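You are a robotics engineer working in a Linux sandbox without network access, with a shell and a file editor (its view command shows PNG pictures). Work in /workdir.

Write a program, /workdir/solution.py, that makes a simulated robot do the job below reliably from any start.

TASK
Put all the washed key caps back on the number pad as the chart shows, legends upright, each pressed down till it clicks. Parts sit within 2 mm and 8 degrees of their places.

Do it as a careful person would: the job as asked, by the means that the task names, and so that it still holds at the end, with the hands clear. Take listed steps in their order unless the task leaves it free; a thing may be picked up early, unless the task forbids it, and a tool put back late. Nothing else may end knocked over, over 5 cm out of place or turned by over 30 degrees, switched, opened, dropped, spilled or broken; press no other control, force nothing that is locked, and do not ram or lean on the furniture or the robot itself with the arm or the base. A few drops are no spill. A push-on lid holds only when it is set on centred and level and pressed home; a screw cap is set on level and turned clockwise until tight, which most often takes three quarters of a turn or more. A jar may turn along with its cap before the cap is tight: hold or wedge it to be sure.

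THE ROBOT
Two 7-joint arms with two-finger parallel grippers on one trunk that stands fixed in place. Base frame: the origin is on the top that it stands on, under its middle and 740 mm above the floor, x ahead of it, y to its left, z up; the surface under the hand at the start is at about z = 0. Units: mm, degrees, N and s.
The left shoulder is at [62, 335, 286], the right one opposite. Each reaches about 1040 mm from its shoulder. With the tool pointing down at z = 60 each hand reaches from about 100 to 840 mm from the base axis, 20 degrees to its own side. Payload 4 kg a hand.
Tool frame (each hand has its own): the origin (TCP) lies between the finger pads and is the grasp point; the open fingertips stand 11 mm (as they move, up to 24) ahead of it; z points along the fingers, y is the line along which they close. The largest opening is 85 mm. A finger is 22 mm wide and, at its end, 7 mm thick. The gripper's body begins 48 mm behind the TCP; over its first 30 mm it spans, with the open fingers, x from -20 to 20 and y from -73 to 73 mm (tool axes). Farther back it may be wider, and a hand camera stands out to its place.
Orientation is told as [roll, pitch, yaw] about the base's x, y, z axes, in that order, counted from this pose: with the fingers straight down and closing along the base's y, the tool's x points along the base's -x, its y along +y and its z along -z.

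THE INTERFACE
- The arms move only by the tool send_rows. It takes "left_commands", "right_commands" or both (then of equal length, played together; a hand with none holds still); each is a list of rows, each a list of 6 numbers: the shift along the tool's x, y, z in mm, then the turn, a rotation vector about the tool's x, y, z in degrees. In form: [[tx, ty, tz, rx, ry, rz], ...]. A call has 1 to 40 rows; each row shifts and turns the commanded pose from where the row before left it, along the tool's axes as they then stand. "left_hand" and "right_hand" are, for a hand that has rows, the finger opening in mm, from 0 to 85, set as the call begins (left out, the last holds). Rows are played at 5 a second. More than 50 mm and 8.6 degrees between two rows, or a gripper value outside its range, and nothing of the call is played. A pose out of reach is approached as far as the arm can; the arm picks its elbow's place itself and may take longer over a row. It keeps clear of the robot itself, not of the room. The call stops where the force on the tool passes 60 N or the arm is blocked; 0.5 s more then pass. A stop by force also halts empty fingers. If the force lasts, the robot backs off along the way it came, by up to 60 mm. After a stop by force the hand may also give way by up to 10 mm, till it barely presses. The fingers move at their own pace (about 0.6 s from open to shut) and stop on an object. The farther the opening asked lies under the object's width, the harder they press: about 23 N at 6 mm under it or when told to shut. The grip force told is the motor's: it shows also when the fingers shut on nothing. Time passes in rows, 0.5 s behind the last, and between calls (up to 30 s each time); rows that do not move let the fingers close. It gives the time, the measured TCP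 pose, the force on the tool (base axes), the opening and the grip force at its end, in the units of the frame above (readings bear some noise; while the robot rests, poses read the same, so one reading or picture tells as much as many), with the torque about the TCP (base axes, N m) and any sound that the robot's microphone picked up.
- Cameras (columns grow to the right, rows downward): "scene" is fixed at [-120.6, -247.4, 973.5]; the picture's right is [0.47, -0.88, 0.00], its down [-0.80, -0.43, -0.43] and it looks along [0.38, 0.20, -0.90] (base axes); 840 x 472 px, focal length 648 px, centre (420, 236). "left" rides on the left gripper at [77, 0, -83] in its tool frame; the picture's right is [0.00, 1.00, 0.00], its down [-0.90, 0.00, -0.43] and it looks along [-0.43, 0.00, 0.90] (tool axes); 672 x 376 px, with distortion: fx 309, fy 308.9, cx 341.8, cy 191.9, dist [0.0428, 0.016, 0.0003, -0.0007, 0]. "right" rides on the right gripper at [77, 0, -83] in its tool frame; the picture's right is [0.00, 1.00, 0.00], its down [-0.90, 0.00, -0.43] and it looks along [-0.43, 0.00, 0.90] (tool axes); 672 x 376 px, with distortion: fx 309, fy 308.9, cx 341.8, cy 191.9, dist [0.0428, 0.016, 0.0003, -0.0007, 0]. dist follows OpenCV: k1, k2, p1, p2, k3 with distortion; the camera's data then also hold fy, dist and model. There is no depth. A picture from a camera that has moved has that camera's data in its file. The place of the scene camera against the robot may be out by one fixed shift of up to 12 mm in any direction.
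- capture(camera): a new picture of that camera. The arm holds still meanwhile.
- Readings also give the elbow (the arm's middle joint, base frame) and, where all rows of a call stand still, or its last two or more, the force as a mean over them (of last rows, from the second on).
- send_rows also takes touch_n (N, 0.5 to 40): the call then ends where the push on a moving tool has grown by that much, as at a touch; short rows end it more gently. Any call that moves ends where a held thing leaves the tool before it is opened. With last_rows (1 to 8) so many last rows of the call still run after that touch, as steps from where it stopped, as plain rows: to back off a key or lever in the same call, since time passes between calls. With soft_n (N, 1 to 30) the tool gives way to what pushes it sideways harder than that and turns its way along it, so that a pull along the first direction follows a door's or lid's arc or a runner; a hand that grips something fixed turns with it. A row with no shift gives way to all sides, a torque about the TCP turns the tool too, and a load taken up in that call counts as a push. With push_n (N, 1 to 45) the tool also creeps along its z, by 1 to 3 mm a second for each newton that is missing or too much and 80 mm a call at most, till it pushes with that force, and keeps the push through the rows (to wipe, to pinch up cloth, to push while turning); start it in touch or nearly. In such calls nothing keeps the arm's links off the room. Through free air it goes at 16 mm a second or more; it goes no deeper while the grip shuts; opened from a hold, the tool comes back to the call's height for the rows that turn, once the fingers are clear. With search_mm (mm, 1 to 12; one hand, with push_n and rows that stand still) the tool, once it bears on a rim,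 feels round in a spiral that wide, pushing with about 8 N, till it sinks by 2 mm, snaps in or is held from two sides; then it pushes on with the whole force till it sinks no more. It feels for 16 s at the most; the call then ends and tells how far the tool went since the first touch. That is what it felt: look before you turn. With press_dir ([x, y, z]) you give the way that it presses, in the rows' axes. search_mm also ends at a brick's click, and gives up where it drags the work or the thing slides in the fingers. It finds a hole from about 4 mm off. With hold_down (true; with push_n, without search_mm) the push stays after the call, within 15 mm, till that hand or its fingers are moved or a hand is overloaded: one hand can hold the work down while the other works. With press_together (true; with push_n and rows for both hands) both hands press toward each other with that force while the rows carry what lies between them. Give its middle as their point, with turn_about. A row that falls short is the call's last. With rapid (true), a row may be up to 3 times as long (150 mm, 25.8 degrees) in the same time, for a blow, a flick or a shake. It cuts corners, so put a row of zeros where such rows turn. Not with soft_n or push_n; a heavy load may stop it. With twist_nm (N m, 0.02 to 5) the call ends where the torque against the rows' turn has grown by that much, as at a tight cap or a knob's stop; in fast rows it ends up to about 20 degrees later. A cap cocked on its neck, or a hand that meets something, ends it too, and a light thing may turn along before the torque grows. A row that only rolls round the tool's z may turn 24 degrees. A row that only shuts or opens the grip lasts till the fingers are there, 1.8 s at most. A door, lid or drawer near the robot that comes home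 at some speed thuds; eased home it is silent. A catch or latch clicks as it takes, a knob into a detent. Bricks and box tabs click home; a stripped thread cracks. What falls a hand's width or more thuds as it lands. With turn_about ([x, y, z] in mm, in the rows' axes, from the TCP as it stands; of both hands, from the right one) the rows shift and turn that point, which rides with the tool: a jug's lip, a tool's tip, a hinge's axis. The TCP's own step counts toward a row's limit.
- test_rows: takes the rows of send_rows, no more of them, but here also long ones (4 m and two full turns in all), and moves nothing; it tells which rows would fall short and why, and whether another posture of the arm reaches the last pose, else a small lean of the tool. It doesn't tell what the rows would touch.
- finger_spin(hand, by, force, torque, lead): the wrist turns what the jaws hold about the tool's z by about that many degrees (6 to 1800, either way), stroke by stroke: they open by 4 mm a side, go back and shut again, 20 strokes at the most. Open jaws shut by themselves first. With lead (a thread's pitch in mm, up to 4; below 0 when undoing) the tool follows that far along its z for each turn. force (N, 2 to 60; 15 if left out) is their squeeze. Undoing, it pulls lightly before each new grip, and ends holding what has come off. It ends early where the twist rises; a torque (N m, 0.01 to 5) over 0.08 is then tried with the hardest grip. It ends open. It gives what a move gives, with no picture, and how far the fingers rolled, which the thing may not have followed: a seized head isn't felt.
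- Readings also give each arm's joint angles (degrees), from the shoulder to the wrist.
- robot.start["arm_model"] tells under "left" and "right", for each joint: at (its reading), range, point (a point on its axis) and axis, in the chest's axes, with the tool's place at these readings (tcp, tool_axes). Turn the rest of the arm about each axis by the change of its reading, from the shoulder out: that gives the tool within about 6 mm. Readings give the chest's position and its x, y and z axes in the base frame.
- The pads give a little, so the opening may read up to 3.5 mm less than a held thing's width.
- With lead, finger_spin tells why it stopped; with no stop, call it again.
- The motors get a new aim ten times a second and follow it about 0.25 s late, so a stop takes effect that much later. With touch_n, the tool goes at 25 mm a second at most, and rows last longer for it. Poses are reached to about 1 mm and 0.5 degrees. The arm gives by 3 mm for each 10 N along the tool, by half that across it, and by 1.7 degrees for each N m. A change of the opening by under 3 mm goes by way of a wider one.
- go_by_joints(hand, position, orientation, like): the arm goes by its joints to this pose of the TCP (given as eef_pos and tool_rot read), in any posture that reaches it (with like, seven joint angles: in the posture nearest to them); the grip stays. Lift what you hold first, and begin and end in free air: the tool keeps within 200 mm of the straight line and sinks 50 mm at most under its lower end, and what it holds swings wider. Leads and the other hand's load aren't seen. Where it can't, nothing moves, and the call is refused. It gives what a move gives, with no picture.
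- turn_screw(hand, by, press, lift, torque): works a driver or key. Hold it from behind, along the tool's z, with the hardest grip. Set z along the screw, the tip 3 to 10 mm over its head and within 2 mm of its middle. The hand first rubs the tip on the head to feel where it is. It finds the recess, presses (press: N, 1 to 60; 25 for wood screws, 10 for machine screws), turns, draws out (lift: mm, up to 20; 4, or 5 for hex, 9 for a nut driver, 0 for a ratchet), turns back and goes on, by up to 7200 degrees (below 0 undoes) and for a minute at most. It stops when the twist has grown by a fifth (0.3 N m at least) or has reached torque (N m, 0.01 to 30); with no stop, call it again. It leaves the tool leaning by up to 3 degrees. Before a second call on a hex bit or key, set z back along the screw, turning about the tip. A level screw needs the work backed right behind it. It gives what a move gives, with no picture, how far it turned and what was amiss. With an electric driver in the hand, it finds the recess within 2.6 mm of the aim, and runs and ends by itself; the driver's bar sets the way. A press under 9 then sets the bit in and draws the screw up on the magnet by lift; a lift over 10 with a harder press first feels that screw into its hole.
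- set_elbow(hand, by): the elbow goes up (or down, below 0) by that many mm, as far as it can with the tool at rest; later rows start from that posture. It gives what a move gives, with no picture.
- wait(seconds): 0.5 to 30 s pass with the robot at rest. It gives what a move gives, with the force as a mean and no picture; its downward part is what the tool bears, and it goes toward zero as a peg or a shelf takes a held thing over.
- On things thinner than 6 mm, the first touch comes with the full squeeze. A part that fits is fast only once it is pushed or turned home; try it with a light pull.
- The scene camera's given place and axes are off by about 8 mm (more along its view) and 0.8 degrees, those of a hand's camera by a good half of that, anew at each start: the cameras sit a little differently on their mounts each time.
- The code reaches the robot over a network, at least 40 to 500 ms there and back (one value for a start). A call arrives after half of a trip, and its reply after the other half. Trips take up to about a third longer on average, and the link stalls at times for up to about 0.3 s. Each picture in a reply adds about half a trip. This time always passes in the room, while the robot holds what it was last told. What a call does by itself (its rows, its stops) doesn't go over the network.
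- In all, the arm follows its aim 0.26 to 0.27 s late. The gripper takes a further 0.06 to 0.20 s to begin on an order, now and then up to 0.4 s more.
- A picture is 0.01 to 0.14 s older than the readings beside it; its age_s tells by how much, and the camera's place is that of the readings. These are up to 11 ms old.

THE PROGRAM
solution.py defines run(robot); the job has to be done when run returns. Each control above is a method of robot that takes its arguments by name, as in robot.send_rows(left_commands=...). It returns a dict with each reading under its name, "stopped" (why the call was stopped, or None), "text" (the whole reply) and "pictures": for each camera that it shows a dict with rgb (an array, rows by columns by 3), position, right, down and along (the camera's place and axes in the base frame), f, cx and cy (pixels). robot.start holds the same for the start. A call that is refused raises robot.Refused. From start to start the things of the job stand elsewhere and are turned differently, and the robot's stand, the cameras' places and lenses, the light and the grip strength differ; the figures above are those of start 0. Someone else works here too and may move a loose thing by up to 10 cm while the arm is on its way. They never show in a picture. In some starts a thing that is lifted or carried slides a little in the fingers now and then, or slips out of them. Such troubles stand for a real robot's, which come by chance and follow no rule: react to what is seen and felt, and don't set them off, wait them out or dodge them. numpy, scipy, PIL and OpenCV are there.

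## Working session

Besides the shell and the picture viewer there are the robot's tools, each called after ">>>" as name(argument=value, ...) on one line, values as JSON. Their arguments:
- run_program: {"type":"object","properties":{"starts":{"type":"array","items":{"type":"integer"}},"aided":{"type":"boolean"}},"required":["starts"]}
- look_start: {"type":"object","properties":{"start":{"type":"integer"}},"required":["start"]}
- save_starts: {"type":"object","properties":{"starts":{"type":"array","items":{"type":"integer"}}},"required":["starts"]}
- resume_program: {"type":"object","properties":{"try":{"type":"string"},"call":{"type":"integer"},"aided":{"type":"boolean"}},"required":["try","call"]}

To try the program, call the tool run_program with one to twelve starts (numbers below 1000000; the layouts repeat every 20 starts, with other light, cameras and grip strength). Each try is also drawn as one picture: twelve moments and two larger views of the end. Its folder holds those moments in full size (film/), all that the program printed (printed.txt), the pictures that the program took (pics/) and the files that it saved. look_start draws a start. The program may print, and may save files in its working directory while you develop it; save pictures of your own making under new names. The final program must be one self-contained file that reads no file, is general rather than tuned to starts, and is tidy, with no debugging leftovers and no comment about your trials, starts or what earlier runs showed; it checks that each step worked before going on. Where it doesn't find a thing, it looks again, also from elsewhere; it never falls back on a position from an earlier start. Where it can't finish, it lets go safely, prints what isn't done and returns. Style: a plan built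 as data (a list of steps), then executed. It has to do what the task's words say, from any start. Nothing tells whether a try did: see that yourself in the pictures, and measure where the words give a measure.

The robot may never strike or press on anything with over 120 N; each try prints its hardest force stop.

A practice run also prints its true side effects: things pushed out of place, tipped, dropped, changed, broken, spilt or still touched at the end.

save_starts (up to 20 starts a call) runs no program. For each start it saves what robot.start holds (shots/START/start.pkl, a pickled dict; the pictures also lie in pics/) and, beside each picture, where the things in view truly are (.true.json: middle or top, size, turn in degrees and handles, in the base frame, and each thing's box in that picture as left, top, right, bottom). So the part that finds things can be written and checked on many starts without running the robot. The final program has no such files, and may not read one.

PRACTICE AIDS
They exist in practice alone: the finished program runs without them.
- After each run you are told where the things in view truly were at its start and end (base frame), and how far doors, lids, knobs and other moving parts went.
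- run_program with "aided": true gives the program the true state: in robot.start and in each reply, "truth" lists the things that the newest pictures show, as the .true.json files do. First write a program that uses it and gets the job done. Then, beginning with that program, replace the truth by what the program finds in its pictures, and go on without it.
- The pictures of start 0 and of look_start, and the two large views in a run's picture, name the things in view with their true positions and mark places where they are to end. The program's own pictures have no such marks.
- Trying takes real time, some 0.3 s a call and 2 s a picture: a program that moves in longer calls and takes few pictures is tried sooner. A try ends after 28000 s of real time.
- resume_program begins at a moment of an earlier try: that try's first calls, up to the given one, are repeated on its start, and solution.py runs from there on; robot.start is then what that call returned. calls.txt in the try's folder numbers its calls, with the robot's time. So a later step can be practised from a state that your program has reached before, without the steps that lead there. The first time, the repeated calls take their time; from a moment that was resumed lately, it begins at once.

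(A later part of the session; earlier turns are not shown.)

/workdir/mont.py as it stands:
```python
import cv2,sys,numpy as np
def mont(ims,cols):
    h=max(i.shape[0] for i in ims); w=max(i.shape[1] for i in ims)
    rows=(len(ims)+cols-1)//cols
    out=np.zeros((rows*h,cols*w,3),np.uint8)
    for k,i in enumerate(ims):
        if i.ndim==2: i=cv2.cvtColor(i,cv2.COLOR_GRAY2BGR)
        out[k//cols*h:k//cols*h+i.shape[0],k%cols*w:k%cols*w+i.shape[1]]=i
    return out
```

```bash
cd /workdir; cat > solution.py <<'E'
import numpy as np, pickle, time, os
from scipy.spatial.transform import Rotation as Rot
R0=np.diag([-1.,1,-1])
def Rof(rpy): return Rot.from_euler('xyz',rpy,degrees=True).as_matrix()@R0
def rows_to(p,R,p1,R1,step=45,turn=8):
    rv=Rot.from_matrix(R.T@R1).as_rotvec()
    n=int(max(1,np.ceil(np.linalg.norm(p1-p)/step),np.ceil(np.degrees(np.linalg.norm(rv))/turn)))
    out=[];Rc=R
    for i in range(n):
        out.append([*map(float,Rc.T@(p1-p)/n),*map(float,np.degrees(rv/n))])
        Rc=Rc@Rot.from_rotvec(rv/n).as_matrix()
    return out
def run(robot):
    st=robot.start
    print(os.getcwd(), [k for k in st])
    last=dict(st)
    log=[]
    def go(h,p1,rpy,**k):
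        nonlocal last
        p=np.array(last[h+'_eef_pos']);R=Rof(last[h+'_tool_rot'])
        rows=rows_to(p,R,np.array(p1,float),Rof(rpy))
        t=time.time()
        last=robot.send_rows(**{h+'_commands':rows},**k)
        print(h,p1,rpy,'->',last[h+'_eef_pos'],last[h+'_tool_rot'],last['stopped'],last['clock'],list(last.get('pictures',{})),round(time.time()-t,2),last[h+'_joint angles'])
    def cap(h):
        t=time.time()
        r=robot.capture(camera=h)
        print('cap',round(time.time()-t,2),list(r.keys()))
        log.append((h,r,last))
    go('left',[400,250,300],[0,0,0])
    print(last['text'])
    go('right',[300,-130,300],[0,0,0]);cap('right')
    go('right',[300,-130,150],[0,0,0]);cap('right')
    go('right',[300,-130,80],[0,0,0]);cap('right')
    go('right',[320,-130,50],[0,0,0]);cap('right')
    go('right',[300,-130,80],[0,0,90]);cap('right')
    go('right',[300,-130,80],[0,0,170]);cap('right')
    go('right',[300,-130,80],[0,0,0]);
    go('right',[300,-130,80],[0,0,-90]);cap('right')
    go('right',[200,-110,60],[0,0,0]);cap('right')
    go('right',[200,-110,60],[0,-25,0]);cap('right')
    go('right',[380,-220,50],[0,0,0]);cap('right')
    print(log[-1][1]['text'])
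    pickle.dump(log,open('log.pkl','wb'))
E
```

```text
(no output)
```

>>> run_program(starts=[0], aided=true)

```text
start 0: the program ran to its end; ended at 26 s after 22 calls; force stops 0; side effects: none; picture: runs/002_start0/film.png
truly, at the start (base frame, mm): lock key cap middle [105.0, 36.0, 9.0], turned 56.0 degrees; slash key cap middle [110.0, -136.0, 9.0], turned -129.0 degrees; star key cap middle [277.0, -408.0, 9.0], turned -177.0 degrees; back key cap middle [221.0, -13.0, 14.0], turned -24.0 degrees; seven key cap middle [404.0, -17.0, 9.0], turned 42.0 degrees; eight key cap middle [145.0, 41.0, 9.0], turned 7.0 degrees; nine key cap middle [137.0, -31.0, 9.0], turned -173.0 degrees; minus key cap middle [450.0, 84.0, 9.0], turned 89.0 degrees; four key cap middle [164.0, 6.0, 9.0], turned 3.0 degrees; five key cap middle [179.0, -136.0, 9.0], turned -144.0 degrees; six key cap middle [487.0, 106.0, 9.0], turned 156.0 degrees; plus key cap middle [314.0, -374.0, 9.0], turned -134.0 degrees; one key cap middle [405.0, -220.0, 9.0], turned -105.0 degrees; two key cap middle [186.0, -276.0, 9.0], turned 20.0 degrees; three key cap middle [195.0, -81.0, 9.0], turned -169.0 degrees; enter key cap middle [363.0, -404.0, 9.0], turned 96.0 degrees
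truly, at the end (base frame, mm): lock key cap middle [105.0, 36.0, 9.0], turned 56.0 degrees; slash key cap middle [110.0, -136.0, 9.0], turned -129.0 degrees; star key cap middle [277.0, -408.0, 9.0], turned -177.0 degrees; back key cap middle [221.0, -13.0, 14.0], turned -24.0 degrees; seven key cap middle [404.0, -17.0, 9.0], turned 42.0 degrees; eight key cap middle [145.0, 41.0, 9.0], turned 7.0 degrees; nine key cap middle [137.0, -31.0, 9.0], turned -173.0 degrees; minus key cap middle [450.0, 84.0, 9.0], turned 89.0 degrees; four key cap middle [164.0, 6.0, 9.0], turned 3.0 degrees; five key cap middle [179.0, -136.0, 9.0], turned -144.0 degrees; six key cap middle [487.0, 106.0, 9.0], turned 156.0 degrees; one key cap middle [405.0, -220.0, 9.0], turned -105.0 degrees; two key cap middle [186.0, -276.0, 9.0], turned 20.0 degrees; three key cap middle [195.0, -81.0, 9.0], turned -169.0 degrees; enter key cap middle [363.0, -404.0, 9.0], turned 96.0 degrees; zero key cap middle [409.0, -161.0, 9.0], turned 13.0 degrees
ist_force: [-0.6, 0.4, 0.0]
right_wrist_torque: [0.03, 0.03, -0.03]
right_finger_gap: 85.0
right_finger_force: 0.2
right_joint angles: [-43.9, 33.5, -83.5, 86.7, 33.3, 89.1, 141.2]
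right_elbow: [216.8, -494.8, 637.9]
left joints allow a turn about the tool's z of: [10.0, -340.0]
chest position: [0.1, 0.1, 285.9]
chest axes: [[1.0, 0.0, 0.0], [0.0, 1.0, 0.0], [0.0, 0.0, 1.0]]
right [300, -130, 300] [0, 0, 0] -> [296.8, -132.0, 300.4] [-0.1, -0.1, 0.0] None 4.4 [] 0.91 [-31.0, 18.4, -88.9, 105.1, 19.2, 75.4, 117.2]
cap 0.67 ['stopped', 'text', 'taken', 'truth', 'pictures']
right [300, -130, 150] [0, 0, 0] -> [301.9, -128.2, 150.2] [-0.1, 0.1, 0.0] None 5.9 [] 0.68 [-8.9, 29.7, -66.4, 121.9, 35.5, 51.3, 101.4]
cap 0.75 ['stopped', 'text', 'taken', 'truth', 'pictures']
right [300, -130, 80] [0, 0, 0] -> [300.2, -128.6, 80.1] [-0.1, 0.1, 0.0] None 7.0 [] 0.49 [1.2, 36.2, -53.8, 127.7, 48.2, 39.8, 90.3]
cap 0.66 ['stopped', 'text', 'taken', 'truth', 'pictures']
right [320, -130, 50] [0, 0, 0] -> [319.3, -131.5, 47.8] [0.0, 0.1, 0.0] None 7.8 [] 0.52 [3.4, 40.8, -47.8, 127.0, 54.6, 36.3, 88.1]
cap 0.6 ['stopped', 'text', 'taken', 'truth', 'pictures']
right [300, -130, 80] [0, 0, 90] -> [300.7, -130.0, 82.5] [-0.1, -0.5, 90.4] None 10.9 [] 1.66 [-8.3, 48.8, -73.5, 127.8, 61.9, 54.6, 166.0]
cap 0.79 ['stopped', 'text', 'taken', 'truth', 'pictures']
right [300, -130, 80] [0, 0, 170] -> [299.7, -129.5, 81.1] [-0.1, 0.1, 125.7] None 13.2 [] 1.09 [0.8, 96.9, -119.6, 128.0, 76.7, 117.5, 175.6]
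cap 0.67 ['stopped', 'text', 'taken', 'truth', 'pictures']
right [300, -130, 80] [0, 0, 0] -> [299.7, -129.8, 78.6] [0.0, -0.2, -0.1] None 17.2 [] 1.98 [-8.6, 72.6, -95.4, 128.0, 73.2, 83.5, 60.7]
right [300, -130, 80] [0, 0, -90] -> [298.4, -130.0, 80.1] [0.0, 0.1, -90.0] None 20.1 [] 1.94 [-9.5, 60.3, -84.7, 127.9, 68.5, 68.3, -22.9]
cap 0.71 ['stopped', 'text', 'taken', 'truth', 'pictures']
right [200, -110, 60] [0, 0, 0] -> [200.5, -109.3, 59.7] [0.0, 0.1, 0.0] None 23.2 [] 1.86 [7.9, 70.2, -92.2, 137.7, 74.8, 76.9, 35.8]
cap 0.77 ['stopped', 'text', 'taken', 'truth', 'pictures']
right [200, -110, 60] [0, -25, 0] -> [200.5, -108.6, 60.5] [-0.3, -19.6, -0.1] None 24.7 [] 0.78 [32.1, 66.2, -86.0, 144.8, 80.5, 88.1, 5.6]
cap 0.62 ['stopped', 'text', 'taken', 'truth', 'pictures']
right [380, -220, 50] [0, 0, 0] -> [218.6, -118.7, 60.2] [-0.7, -18.0, 0.0] None 25.7 [] 0.58 [24.9, 64.9, -85.8, 145.1, 81.7, 85.0, 12.4]
cap 0.57 ['stopped', 'text', 'taken', 'truth', 'pictures']
taken
```

```bash
cd /workdir; ls -R runs/002_start0 | head -60; head -40 runs/002_start0/printed.txt; cat runs/002_start0/calls.txt | cut -c1-250; python3 -c "
import pickle,cv2
from mont import mont
L=pickle.load(open('runs/002_start0/log.pkl','rb'))
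ims=[r['pictures'][h]['rgb'][:,:,::-1] for h,r,l in L]
cv2.imwrite('v/a.png',mont(ims[:6],2));cv2.imwrite('v/b.png',mont(ims[6:],2))
print(L[-1][2]['text']); print(L[-2][2]['text']); print(L[5][2]['text'])
print(L[3][1]['truth'], L[3][1]['taken'])
"
```

```text
runs/002_start0:
calls.txt
film
film.png
log.pkl
pics
printed.txt
solution.py

runs/002_start0/film:
00_0s.png
01_0s.png
02_6s.png
03_6s.png
04_11s.png
05_11s.png
06_17s.png
07_17s.png
08_23s.png
09_23s.png
10_26s.png
11_26s.png

runs/002_start0/pics:
000_left.json
000_left.png
000_right.json
000_right.png
000_scene.json
000_scene.png
003_right.json
003_right.png
006_right.json
006_right.png
008_right.json
008_right.png
010_right.json
010_right.png
013_right.json
013_right.png
015_right.json
015_right.png
019_right.json
019_right.png
022_right.json
022_right.png
024_right.json
024_right.png
026_right.json
026_right.png
/workdir/runs/002_start0 ['stopped', 'text', 'clock', 'left_eef_pos', 'left_tool_rot', 'left_wrist_force', 'left_wrist_torque', 'left_finger_gap', 'left_finger_force', 'left_joint angles', 'left_elbow', 'right_eef_pos', 'right_tool_rot', 'right_wrist_force', 'right_wrist_torque', 'right_finger_gap', 'right_finger_force', 'right_joint angles', 'right_elbow', 'chest position', 'chest axes', 'truth', 'pictures', 'arm_model']
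left [400, 250, 300] [0, 0, 0] -> [400.5, 248.2, 300.4] [0.0, 0.0, 0.0] None 2.4 [] 1.14 [-0.7, 7.5, -15.9, 100.1, 2.2, 72.7, 164.2]
clock: 2.4
left_eef_pos: [400.5, 248.2, 300.4]
left_tool_rot: [0.0, 0.0, 0.0]
left_wrist_force: [-0.2, -0.3, -1.1]
left_wrist_torque: [-0.01, -0.03, 0.01]
left_finger_gap: 85.1
left_finger_force: 0.1
left_joint angles: [-0.7, 7.5, -15.9, 100.1, 2.2, 72.7, 164.2]
left_elbow: [110.5, 339.4, 701.0]
right_eef_pos: [457.5, -293.8, 329.8]
right_tool_rot: [0.0, -0.1, 0.0]
right_wrist_force: [-0.6, 0.4, 0.0]
right_wrist_torque: [0.03, 0.03, -0.03]
right_finger_gap: 85.0
right_finger_force: 0.2
right_joint angles: [-43.9, 33.5, -83.5, 86.7, 33.3, 89.1, 141.2]
right_elbow: [216.8, -494.8, 637.9]
left joints allow a turn about the tool's z of: [10.0, -340.0]
chest position: [0.1, 0.1, 285.9]
chest axes: [[1.0, 0.0, 0.0], [0.0, 1.0, 0.0], [0.0, 0.0, 1.0]]
right [300, -130, 300] [0, 0, 0] -> [296.8, -132.0, 300.4] [-0.1, -0.1, 0.0] None 4.4 [] 0.91 [-31.0, 18.4, -88.9, 105.1, 19.2, 75.4, 117.2]
cap 0.67 ['stopped', 'text', 'taken', 'truth', 'pictures']
right [300, -130, 150] [0, 0, 0] -> [301.9, -128.2, 150.2] [-0.1, 0.1, 0.0] None 5.9 [] 0.68 [-8.9, 29.7, -66.4, 121.9, 35.5, 51.3, 101.4]
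cap 0.75 ['stopped', 'text', 'taken', 'truth', 'pictures']
right [300, -130, 80] [0, 0, 0] -> [300.2, -128.6, 80.1] [-0.1, 0.1, 0.0] None 7.0 [] 0.49 [1.2, 36.2, -53.8, 127.7, 48.2, 39.8, 90.3]
cap 0.66 ['stopped', 'text', 'taken', 'truth', 'pictures']
right [320, -130, 50] [0, 0, 0] -> [319.3, -131.5, 47.8] [0.0, 0.1, 0.0] None 7.8 [] 0.52 [3.4, 40.8, -47.8, 127.0, 54.6, 36.3, 88.1]
cap 0.6 ['stopped', 'text', 'taken', 'truth', 'pictures']
right [300, -130, 80] [0, 0, 90] -> [300.7, -130.0, 82.5] [-0.1, -0.5, 90.4] None 10.9 [] 1.66 [-8.3, 48.8, -73.5, 127.8, 61.9, 54.6, 166.0]
cap 0.79 ['stopped', 'text', 'taken', 'truth', 'pictures']
right [300, -130, 80] [0, 0, 170] -> [299.7, -129.5, 81.1] [-0.1, 0.1, 125.7] None 13.2 [] 1.09 [0.8, 96.9, -119.6, 128.0, 76.7, 117.5, 175.6]
cap 0.67 ['stopped', 'text', 'taken', 'truth', 'pictures']
right [300, -130, 80] [0, 0, 0] -> [299.7, -129.8, 78.6] [0.0, -0.2, -0.1] None 17.2 [] 1.98 [-8.6, 72.6, -95.4, 128.0, 73.2, 83.5, 60.7]
right [300, -130, 80] [0, 0, -90] -> [298.4, -130.0, 80.1] [0.0, 0.1, -90.0] None 20.1 [] 1.94 [-9.5, 60.3, -84.7, 127.9, 68.5, 68.3, -22.9]
cap 0.71 ['stopped', 'text', 'taken', 'truth', 'pictures']
right [200, -110, 60] [0, 0, 0] -> [200.5, -109.3, 59.7] [0.0, 0.1, 0.0] None 23.2 [] 1.86 [7.9, 70.2, -92.2, 137.7, 74.8, 76.9, 35.8]
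cap 0.77 ['stopped', 'text', 'taken', 'truth', 'pictures']
right [200, -110, 60] [0, -25, 0] -> [200.5, -108.6, 60.5] [-0.3, -19.6, -0.1] None 24.7 [] 0.78 [32.1, 66.2, -86.0, 144.8, 80.5, 88.1, 5.6]
1 2.4 s send_rows
2 4.4 s send_rows
3 4.4 s capture
4 5.9 s send_rows
5 5.9 s capture
6 7.0 s send_rows
7 7.0 s capture
8 7.8 s send_rows
9 7.9 s capture
10 10.9 s send_rows
11 11.0 s capture
12 13.2 s send_rows
13 13.3 s capture
14 17.2 s send_rows
15 20.1 s send_rows
16 20.2 s capture
17 23.2 s send_rows
18 23.3 s capture
19 24.7 s send_rows
20 24.8 s capture
21 25.7 s send_rows
22 25.7 s capture
clock: 25.7
left_eef_pos: [400.5, 248.2, 300.4]
left_tool_rot: [0.0, 0.0, 0.1]
left_wrist_force: [0.3, -0.3, 0.1]
left_wrist_torque: [0.03, 0.0, 0.02]
left_finger_gap: 85.1
left_finger_force: 0.1
left_joint angles: [-0.7, 7.5, -15.9, 100.1, 2.1, 72.7, 164.2]
left_elbow: [110.5, 339.4, 701.0]
right_eef_pos: [218.6, -118.7, 60.2]
right_tool_rot: [-0.7, -18.0, 0.0]
right_wrist_force: [0.7, 1.1, 0.5]
right_wrist_torque: [0.0, -0.02, -0.03]
right_finger_gap: 85.0
right_finger_force: 0.1
right_joint angles: [24.9, 64.9, -85.8, 145.1, 81.7, 85.0, 12.4]
right_elbow: [406.9, -184.3, 470.7]
right hand out of reach, approached as far as the arm can: row 1 (row 1: joint 4 at its end (1 is at the shoulder); short by 22.0 mm and 2.0 degrees)
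right joints allow a turn about the tool's z of: [190.0, -170.0]
chest position: [0.1, 0.1, 285.9]
chest axes: [[1.0, 0.0, 0.0], [0.0, 1.0, 0.0], [0.0, 0.0, 1.0]]
clock: 24.7
left_eef_pos: [400.3, 248.4, 300.3]
left_tool_rot: [0.0, 0.0, 0.1]
left_wrist_force: [0.0, -0.1, 0.5]
left_wrist_torque: [0.0, 0.0, -0.01]
left_finger_gap: 85.1
left_finger_force: 0.0
left_joint angles: [-0.7, 7.5, -15.9, 100.1, 2.2, 72.7, 164.2]
left_elbow: [110.5, 339.4, 701.0]
right_eef_pos: [200.5, -108.6, 60.5]
right_tool_rot: [-0.3, -19.6, -0.1]
right_wrist_force: [1.3, 0.5, -1.0]
right_wrist_torque: [0.02, 0.0, 0.02]
right_finger_gap: 85.0
right_finger_force: 0.1
right_joint angles: [32.1, 66.2, -86.0, 144.8, 80.5, 88.1, 5.6]
right_elbow: [389.5, -137.3, 461.0]
right hand out of reach, approached as far as the arm can: row 4 (row 4: joint 4 at its end (1 is at the shoulder); short by 2.0 mm and 5.0 degrees)
right joints allow a turn about the tool's z of: [180.0, -170.0]
chest position: [0.1, 0.1, 285.9]
chest axes: [[1.0, 0.0, 0.0], [0.0, 1.0, 0.0], [0.0, 0.0, 1.0]]
clock: 13.2
left_eef_pos: [400.4, 248.3, 300.4]
left_tool_rot: [0.0, 0.0, 0.1]
left_wrist_force: [-0.1, -0.1, 1.1]
left_wrist_torque: [-0.02, 0.01, 0.0]
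left_finger_gap: 85.1
left_finger_force: 0.0
left_joint angles: [-0.7, 7.5, -15.9, 100.1, 2.2, 72.7, 164.2]
left_elbow: [110.5, 339.4, 701.0]
right_eef_pos: [299.7, -129.5, 81.1]
right_tool_rot: [-0.1, 0.1, 125.7]
right_wrist_force: [-0.3, -0.3, 0.1]
right_wrist_torque: [-0.01, 0.01, 0.02]
right_finger_gap: 85.0
right_finger_force: 0.2
right_joint angles: [0.8, 96.9, -119.6, 128.0, 76.7, 117.5, 175.6]
right_elbow: [479.8, -338.7, 243.1]
right hand out of reach, approached as far as the arm can: row 5 (row 5: joint 6, 7 at its end (1 is at the shoulder); short by 1.0 mm and 4.0 degrees)
right joints allow a turn about the tool's z of: [360.0, 0.0]
chest position: [0.1, 0.1, 285.9]
chest axes: [[1.0, 0.0, 0.0], [0.0, 1.0, 0.0], [0.0, 0.0, 1.0]]
[{'name': 'lock key cap', 'centre': [105.0, 36.0, 9.0], 'size': [18.0, 18.0, 18.0], 'yaw': 56.0, 'tilt': 0, 'foot_top_z': [0.0, 18.0]}, {'name': 'slash key cap', 'centre': [110.0, -136.0, 9.0], 'size': [18.0, 18.0, 18.0], 'yaw': -129.0, 'tilt': 0, 'foot_top_z': [0.0, 18.0]}, {'name': 'star key cap', 'centre': [277.0, -408.0, 9.0], 'size': [18.0, 18.0, 18.0], 'yaw': -177.0, 'tilt': 0, 'foot_top_z': [0.0, 18.0]}, {'name': 'back key cap', 'centre': [221.0, -13.0, 14.0], 'size': [18.0, 18.0, 18.0], 'yaw': -24.0, 'tilt': 4, 'foot_top_z': [4.0, 23.0]}, {'name': 'seven key cap', 'centre': [404.0, -17.0, 9.0], 'size': [18.0, 18.0, 18.0], 'yaw': 42.0, 'tilt': 0, 'foot_top_z': [0.0, 18.0]}, {'name': 'eight key cap', 'centre': [145.0, 41.0, 9.0], 'size': [18.0, 18.0, 18.0], 'yaw': 7.0, 'tilt': 0, 'foot_top_z': [0.0, 18.0]}, {'name': 'nine key cap', 'centre': [137.0, -31.0, 9.0], 'size': [18.0, 18.0, 18.0], 'yaw': -173.0, 'tilt': 0, 'foot_top_z': [0.0, 18.0]}, {'name': 'minus key cap', 'centre': [450.0, 84.0, 9.0], 'size': [18.0, 18.0, 18.0], 'yaw':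 89.0, 'tilt': 0, 'foot_top_z': [0.0, 18.0]}, {'name': 'four key cap', 'centre': [164.0, 6.0, 9.0], 'size': [18.0, 18.0, 18.0], 'yaw': 3.0, 'tilt': 0, 'foot_top_z': [0.0, 18.0]}, {'name': 'five key cap', 'centre': [179.0, -136.0, 9.0], 'size': [18.0, 18.0, 18.0], 'yaw': -144.0, 'tilt': 0, 'foot_top_z': [0.0, 18.0]}, {'name': 'six key cap', 'centre': [487.0, 106.0, 9.0], 'size': [18.0, 18.0, 18.0], 'yaw': 156.0, 'tilt': 0, 'foot_top_z': [0.0, 18.0]}, {'name': 'plus key cap', 'centre': [314.0, -374.0, 9.0], 'size': [18.0, 18.0, 18.0], 'yaw': -134.0, 'tilt': 0, 'foot_top_z': [0.0, 18.0]}, {'name': 'one key cap', 'centre': [405.0, -220.0, 9.0], 'size': [18.0, 18.0, 18.0], 'yaw': -105.0, 'tilt': 0, 'foot_top_z': [0.0, 18.0]}, {'name': 'two key cap', 'centre': [186.0, -276.0, 9.0], 'size': [18.0, 18.0, 18.0], 'yaw': 20.0, 'tilt': 0, 'foot_top_z': [0.0, 18.0]}, {'name': 'three key cap', 'centre': [195.0, -81.0, 9.0], 'size': [18.0, 18.0, 18.0], 'yaw': -169.0, 'tilt': 0, 'foot_top_z': [0.0, 18.0]}, {'name': 'enter key cap', 'centre': [363.0, -404.0, 9.0], 'size': [18.0, 37.0, 18.0], 'yaw': 96.0, 'tilt': 0, 'foot_top_z': [0.0, 18.0]}] 
```

View /workdir/v/a.png

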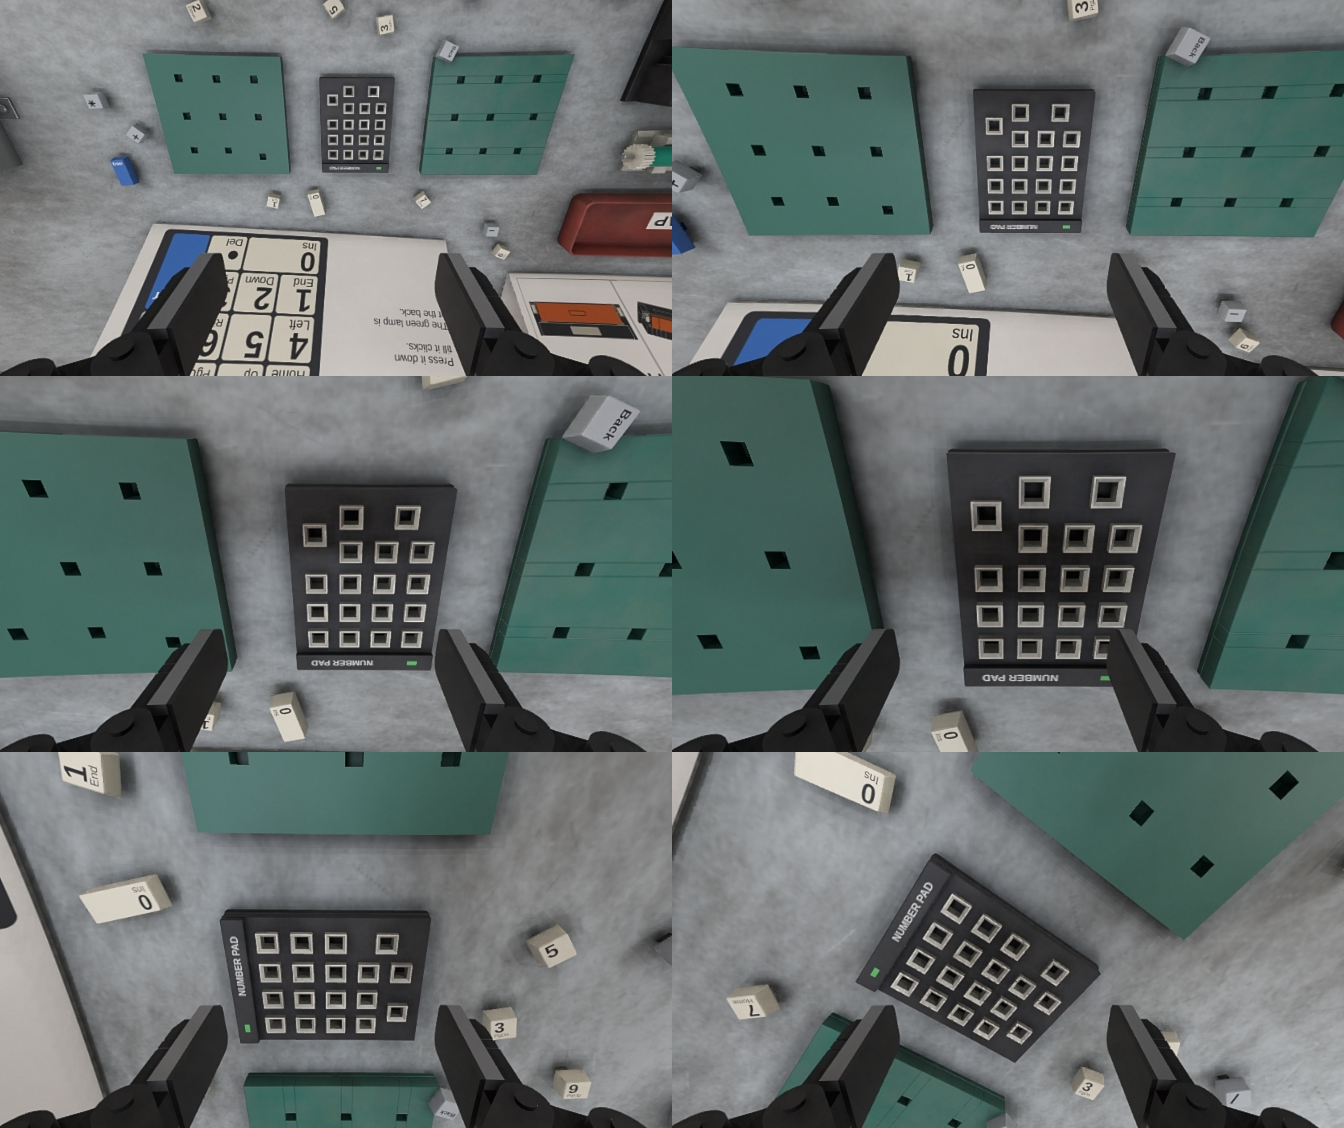

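```bash
cd /workdir; python3 -c "
import pickle,cv2
from mont import mont
L=pickle.load(open('runs/002_start0/log.pkl','rb'))
ims=[r['pictures'][h]['rgb'][:,:,::-1] for h,r,l in L]
a=cv2.resize(ims[3][60:320,250:520],None,fx=3,fy=3,interpolation=cv2.INTER_CUBIC)
b=cv2.resize(ims[7][0:260,200:470],None,fx=3,fy=3,interpolation=cv2.INTER_CUBIC)
cv2.imwrite('v/c.png',mont([a,b,ims[7],ims[8]],2))
"
```

```text
(no output)
```

View /workdir/v/c.png

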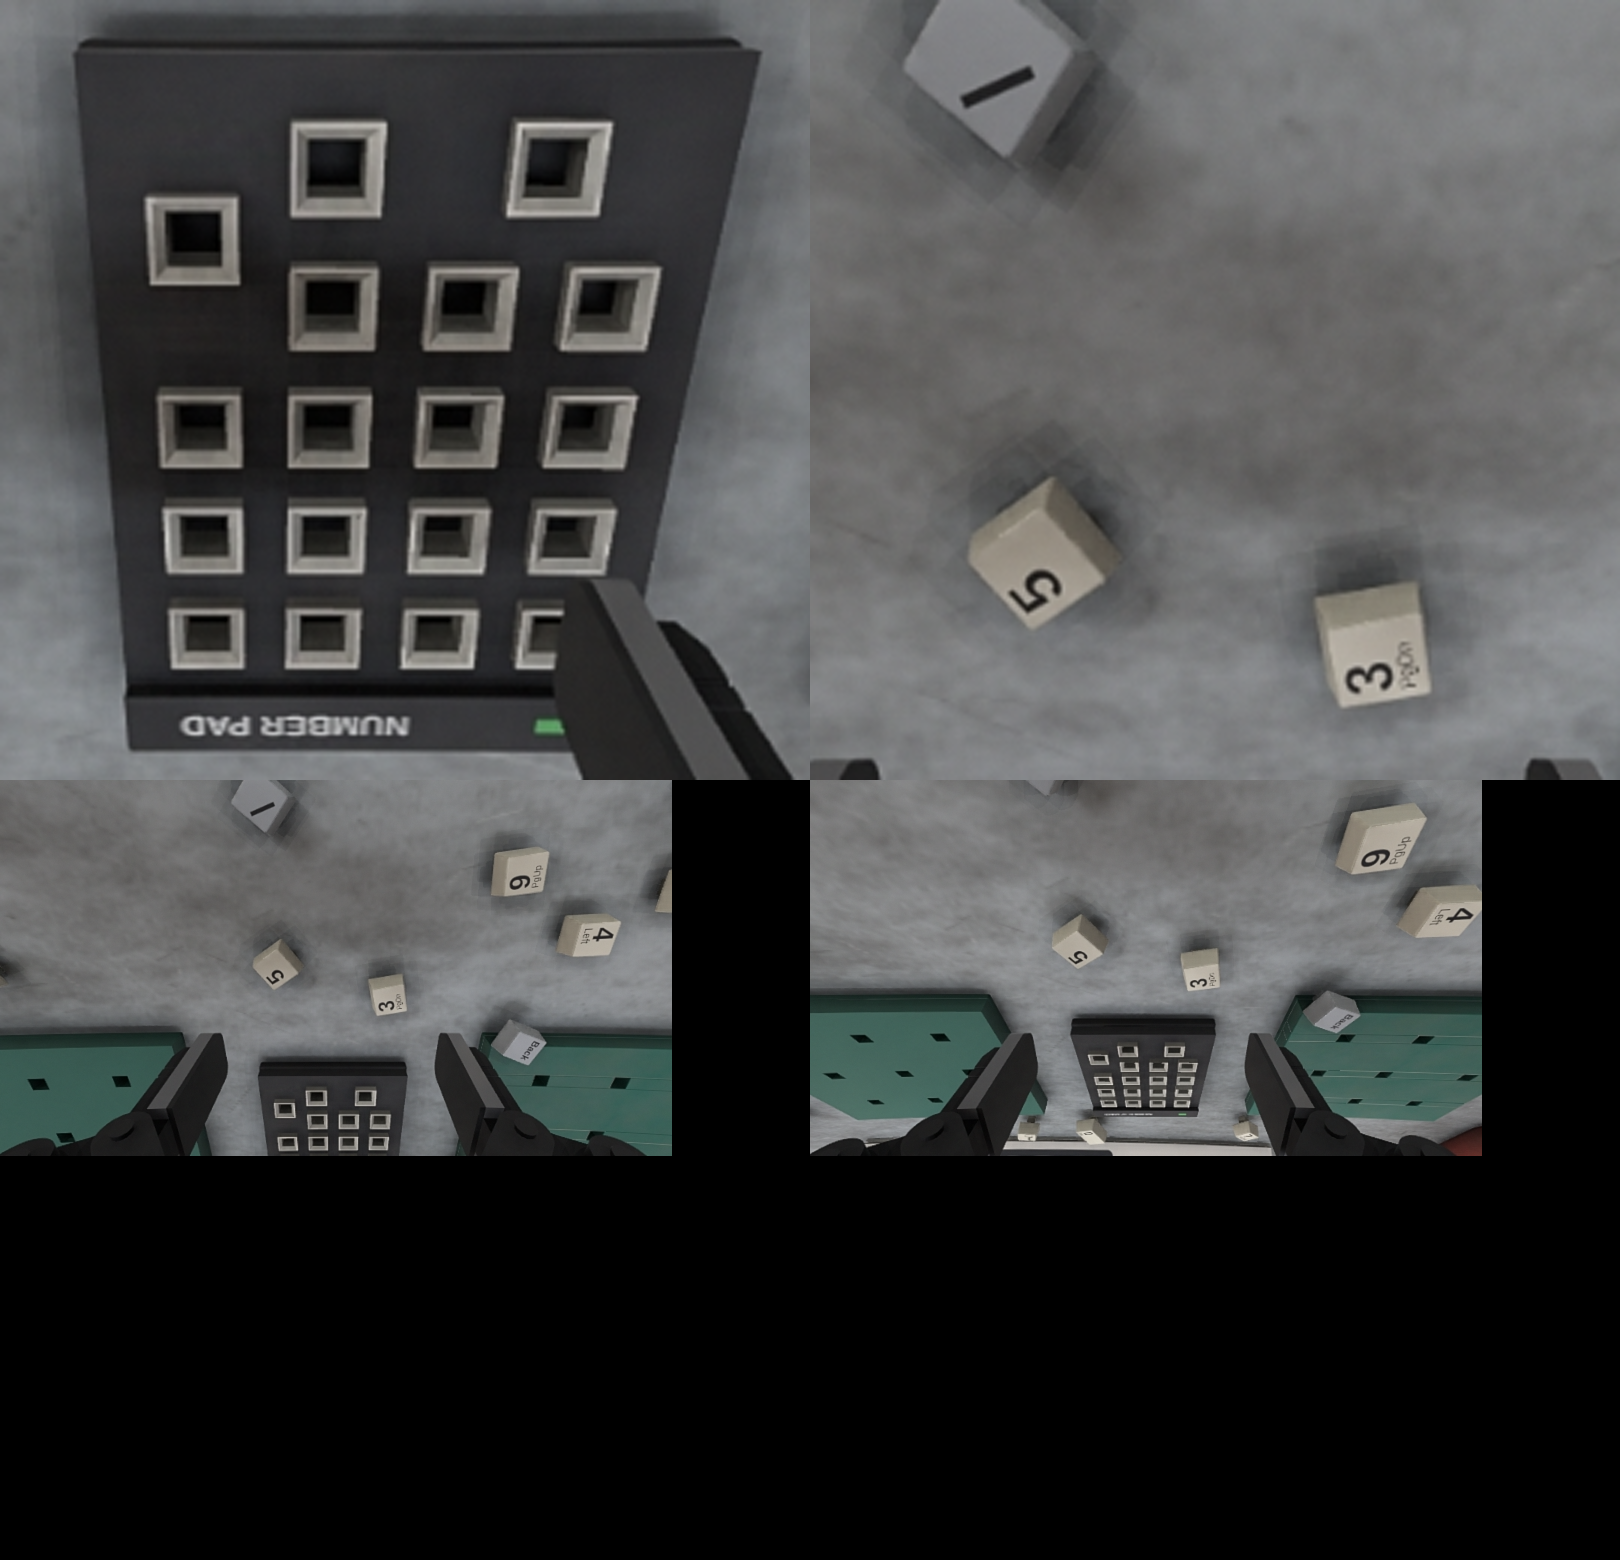

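>>> look_start(start=9)

```text
clock: 0.0
left_eef_pos: [493.1, 228.8, 241.9]
left_tool_rot: [0.0, 0.0, 0.1]
left_wrist_force: [-0.3, -0.5, -1.0]
left_wrist_torque: [0.02, -0.01, 0.01]
left_finger_gap: 85.4
left_finger_force: 0.0
left_joint angles: [-28.2, 41.2, -73.7, 90.1, 40.1, 79.2, 130.5]
left_elbow: [293.4, 470.2, 605.2]
right_eef_pos: [491.9, -230.5, 258.3]
right_tool_rot: [0.0, 0.0, 0.0]
right_wrist_force: [-0.3, 0.2, 0.6]
right_wrist_torque: [0.02, 0.0, -0.03]
right_finger_gap: 85.2
right_finger_force: 0.1
right_joint angles: [-21.8, 30.5, -54.8, 88.7, 25.5, 74.2, 143.7]
right_elbow: [252.4, -415.5, 650.4]
chest position: [-0.0, 0.0, 285.9]
chest axes: [[1.0, 0.0004, 0.0], [-0.0004, 1.0, 0.0], [0.0, 0.0, 1.0]]
pictures: runs/003_start9/pics/000_scene.png, runs/003_start9/pics/000_right.png, runs/003_start9/pics/000_left.png
```

```bash
cd /workdir; cat > devlib.py <<'E'
import numpy as np, pickle, time, os
from scipy.spatial.transform import Rotation as Rot
R0=np.diag([-1.,1,-1])
def Rof(rpy): return Rot.from_euler('xyz',rpy,degrees=True).as_matrix()@R0
def rows_to(p,R,p1,R1,step=45,turn=8):
    rv=Rot.from_matrix(R.T@R1).as_rotvec()
    n=int(max(1,np.ceil(np.linalg.norm(p1-p)/step),np.ceil(np.degrees(np.linalg.norm(rv))/turn)))
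    out=[];Rc=R
    for i in range(n):
        out.append([*map(float,Rc.T@(p1-p)/n),*map(float,np.degrees(rv/n))])
        Rc=Rc@Rot.from_rotvec(rv/n).as_matrix()
    return out
class D:
    def __init__(s,robot):
        s.r=robot; s.last=dict(robot.start); s.log=[]
        s.cmd={h:s.pose(h) for h in('left','right')}
    def pose(s,h): return np.array(s.last[h+'_eef_pos']),Rof(s.last[h+'_tool_rot'])
    def show(s,h,tag=''):
        l=s.last
        extra=[x for x in l['text'].split('\n') if not x.startswith(('left_','right_','chest','clock')) and 'joints allow' not in x]
        print(tag,l['clock'],l[h+'_eef_pos'],l[h+'_tool_rot'],'F',l[h+'_wrist_force'],'gap',l[h+'_finger_gap'],l[h+'_finger_force'],l['stopped'],extra)
    def go(s,h,p1,rpy,grip=None,step=45,still=0,meas=False,**k):
        p,R=s.pose(h) if meas else s.cmd[h]
        R1=Rof(rpy) if np.ndim(rpy)==1 else rpy
        rows=rows_to(p,R,np.array(p1,float),R1,step)+[[0]*6]*still
        if grip is not None: k[h+'_hand']=grip
        s.last=s.r.send_rows(**{h+'_commands':rows},**k)
        s.cmd[h]=(np.array(p1,float),R1)
        if s.last['stopped']: s.cmd[h]=s.pose(h)
        s.show(h,f'go {np.round(p1,1)} {np.round(rpy,1) if np.ndim(rpy)==1 else ""}')
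    def wait(s,h,t=0.5):
        s.last=s.r.wait(seconds=t); s.show(h,'   wait')
    def cap(s,h,tag=''):
        r=s.r.capture(camera=h)
        s.log.append((h,r,s.last,tag)); return r
    def save(s): pickle.dump(s.log,open('log.pkl','wb'))
E
cat > solution.py <<'E'
import sys; sys.path.insert(0,'/workdir')
from devlib import *
def run(robot):
    d=D(robot)
    d.go('left',[400,250,300],[0,0,0])
    h='right'
    d.go(h,[300,-130,300],[0,0,0]); d.wait(h); d.wait(h); d.wait(h,2)
    d.go(h,[300,-130,70],[0,0,0]); d.wait(h); d.wait(h); d.wait(h,2); d.cap(h)
    for dx in (1,1,1,-1,-1,-1,0.3,0.3,0.3):
        d.go(h,d.cmd[h][0]+[dx,dx,dx],[0,0,0]); d.wait(h)
    for p,rpy in [([320,-130,60],[0,0,0]),([300,-130,60],[0,25,0]),([310,-130,70],[0,-20,0]),([310,-130,60],[25,0,0]),([310,-130,60],[-25,0,0]),([300,-110,60],[0,0,70]),([300,-130,60],[0,0,0]),([300,-150,60],[0,0,-90]),([280,-130,60],[0,0,-170]),([300,-150,120],[0,0,-90]),([340,-100,120],[0,0,0]),([340,-190,60],[0,0,0]),([340,-70,60],[0,0,0])]:
        d.go(h,p,rpy); d.wait(h); d.cap(h)
    d.go(h,[370,-80,50],[0,0,0])
    for g in (0,16,30,50):
        d.go(h,[375,-70,35],[0,0,0],grip=g,still=5); d.cap(h,f'gap{g}')
        d.go(h,[375,-70,10],[0,0,0],step=1,touch_n=3); d.wait(h)
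        d.go(h,d.cmd[h][0]+[0,0,-1],[0,0,0]); d.wait(h)
        d.go(h,d.cmd[h][0]+[0,0,-1],[0,0,0]); d.wait(h)
        d.go(h,[375,-70,35],[0,0,0])
    d.save()
E
```

```text
(no output)
```

>>> run_program(starts=[0])

```text
start 0: the program ran to its end; ended at 119 s after 104 calls; force stops 0; side effects: none; picture: runs/004_start0/film.png
truly, at the start (base frame, mm): lock key cap middle [105.0, 36.0, 9.0], turned 56.0 degrees; slash key cap middle [110.0, -136.0, 9.0], turned -129.0 degrees; star key cap middle [277.0, -408.0, 9.0], turned -177.0 degrees; back key cap middle [221.0, -13.0, 14.0], turned -24.0 degrees; seven key cap middle [404.0, -17.0, 9.0], turned 42.0 degrees; eight key cap middle [145.0, 41.0, 9.0], turned 7.0 degrees; nine key cap middle [137.0, -31.0, 9.0], turned -173.0 degrees; minus key cap middle [450.0, 84.0, 9.0], turned 89.0 degrees; four key cap middle [164.0, 6.0, 9.0], turned 3.0 degrees; five key cap middle [179.0, -136.0, 9.0], turned -144.0 degrees; six key cap middle [487.0, 106.0, 9.0], turned 156.0 degrees; plus key cap middle [314.0, -374.0, 9.0], turned -134.0 degrees; one key cap middle [405.0, -220.0, 9.0], turned -105.0 degrees; two key cap middle [186.0, -276.0, 9.0], turned 20.0 degrees; three key cap middle [195.0, -81.0, 9.0], turned -169.0 degrees; enter key cap middle [363.0, -404.0, 9.0], turned 96.0 degrees
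truly, at the end (base frame, mm): lock key cap middle [105.0, 36.0, 9.0], turned 56.0 degrees; slash key cap middle [110.0, -136.0, 9.0], turned -129.0 degrees; star key cap middle [277.0, -408.0, 9.0], turned -177.0 degrees; back key cap middle [221.0, -13.0, 14.0], turned -24.0 degrees; seven key cap middle [404.0, -17.0, 9.0], turned 42.0 degrees; eight key cap middle [145.0, 41.0, 9.0], turned 7.0 degrees; nine key cap middle [137.0, -31.0, 9.0], turned -173.0 degrees; minus key cap middle [450.0, 84.0, 9.0], turned 89.0 degrees; four key cap middle [164.0, 6.0, 9.0], turned 3.0 degrees; five key cap middle [179.0, -136.0, 9.0], turned -144.0 degrees; six key cap middle [487.0, 106.0, 9.0], turned 156.0 degrees; plus key cap middle [314.0, -374.0, 9.0], turned -134.0 degrees; one key cap middle [405.0, -220.0, 9.0], turned -105.0 degrees; two key cap middle [186.0, -276.0, 9.0], turned 20.0 degrees; three key cap middle [195.0, -81.0, 9.0], turned -169.0 degrees; enter key cap middle [363.0, -404.0, 9.0], turned 96.0 degrees
.1, 31.0] [0.1, 0.1, -0.1] F [-1.5, -0.7, 4.9] gap 15.8 0.1 None []
go [375 -70  35] [0 0 0] 96.3 [375.3, -69.1, 35.2] [0.0, 0.1, 0.4] F [0.5, -0.4, 0.1] gap 15.8 0.1 None []
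go [375 -70  35] [0 0 0] 98.3 [375.4, -69.2, 35.2] [0.0, 0.2, 0.4] F [-0.3, 0.8, 0.3] gap 30.3 0.0 None []
go [375 -70  10] [0 0 0] 101.6 [374.9, -69.5, 23.6] [0.0, 0.2, 0.4] F [0.3, 0.3, 0.3] gap 30.3 0.1 stopped in row 13 (right hand): the force on the tool changed by as much as was asked; the commanded pose now lies on the row's line, as far along as the tool got ["stopped in row 13 (right hand): the force on the tool changed by as much as was asked; the commanded pose now lies on the row's line, as far along as the tool got"]
   wait 102.7 [375.0, -69.4, 23.6] [0.0, 0.2, 0.4] F [-0.2, -0.3, 0.2] gap 30.3 0.0 None []
go [374.9 -69.5  22.6] [0 0 0] 103.5 [375.5, -69.6, 23.5] [0.0, 0.1, -0.1] F [-0.7, 0.7, 2.1] gap 30.3 0.1 None []
   wait 104.5 [375.5, -69.6, 23.5] [0.0, 0.1, -0.1] F [-0.7, 1.3, 3.4] gap 30.3 0.1 None []
go [374.9 -69.5  21.6] [0 0 0] 105.3 [375.5, -69.6, 23.5] [0.0, 0.1, -0.1] F [-0.5, 0.1, 5.9] gap 30.3 0.0 None []
   wait 106.4 [375.5, -69.6, 23.5] [0.0, 0.1, -0.1] F [0.1, -0.1, 4.9] gap 30.3 0.0 None []
go [375 -70  35] [0 0 0] 107.2 [375.7, -69.4, 36.8] [0.1, 0.1, -0.1] F [-0.4, 0.7, -0.6] gap 30.3 0.1 None []
go [375 -70  35] [0 0 0] 109.4 [375.6, -69.4, 36.3] [-0.2, 0.0, -0.1] F [-0.1, -0.7, -0.8] gap 50.0 0.0 None []
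go [375 -70  10] [0 0 0] 113.4 [375.3, -70.6, 21.1] [-0.2, 0.0, -0.1] F [0.4, -0.2, 0.3] gap 50.0 0.1 stopped in row 17 (right hand): the force on the tool changed by as much as was asked; the commanded pose now lies on the row's line, as far along as the tool got ["stopped in row 17 (right hand): the force on the tool changed by as much as was asked; the commanded pose now lies on the row's line, as far along as the tool got"]
   wait 114.5 [375.3, -70.5, 21.1] [-0.2, 0.0, -0.1] F [-0.4, -0.3, 1.6] gap 50.0 0.0 None []
go [375.3 -70.6  20.1] [0 0 0] 115.2 [375.4, -70.6, 21.0] [-0.1, 0.0, -0.1] F [-0.3, -0.4, 2.2] gap 50.0 0.5 None []
   wait 116.3 [375.4, -70.6, 21.0] [-0.1, 0.0, -0.1] F [0.1, -0.3, 2.3] gap 50.0 0.2 None []
go [375.3 -70.6  19.1] [0 0 0] 117.1 [375.4, -70.2, 20.8] [-0.1, -0.1, -0.1] F [-1.4, -1.5, 4.5] gap 50.4 1.0 None []
   wait 118.2 [375.4, -70.2, 20.8] [-0.1, -0.1, -0.1] F [-1.0, -1.6, 5.2] gap 50.4 0.8 None []
go [375 -70  35] [0 0 0] 118.9 [374.6, -70.2, 34.8] [-0.1, -0.2, -0.1] F [-0.1, 0.1, -0.6] gap 50.2 0.1 None []
```

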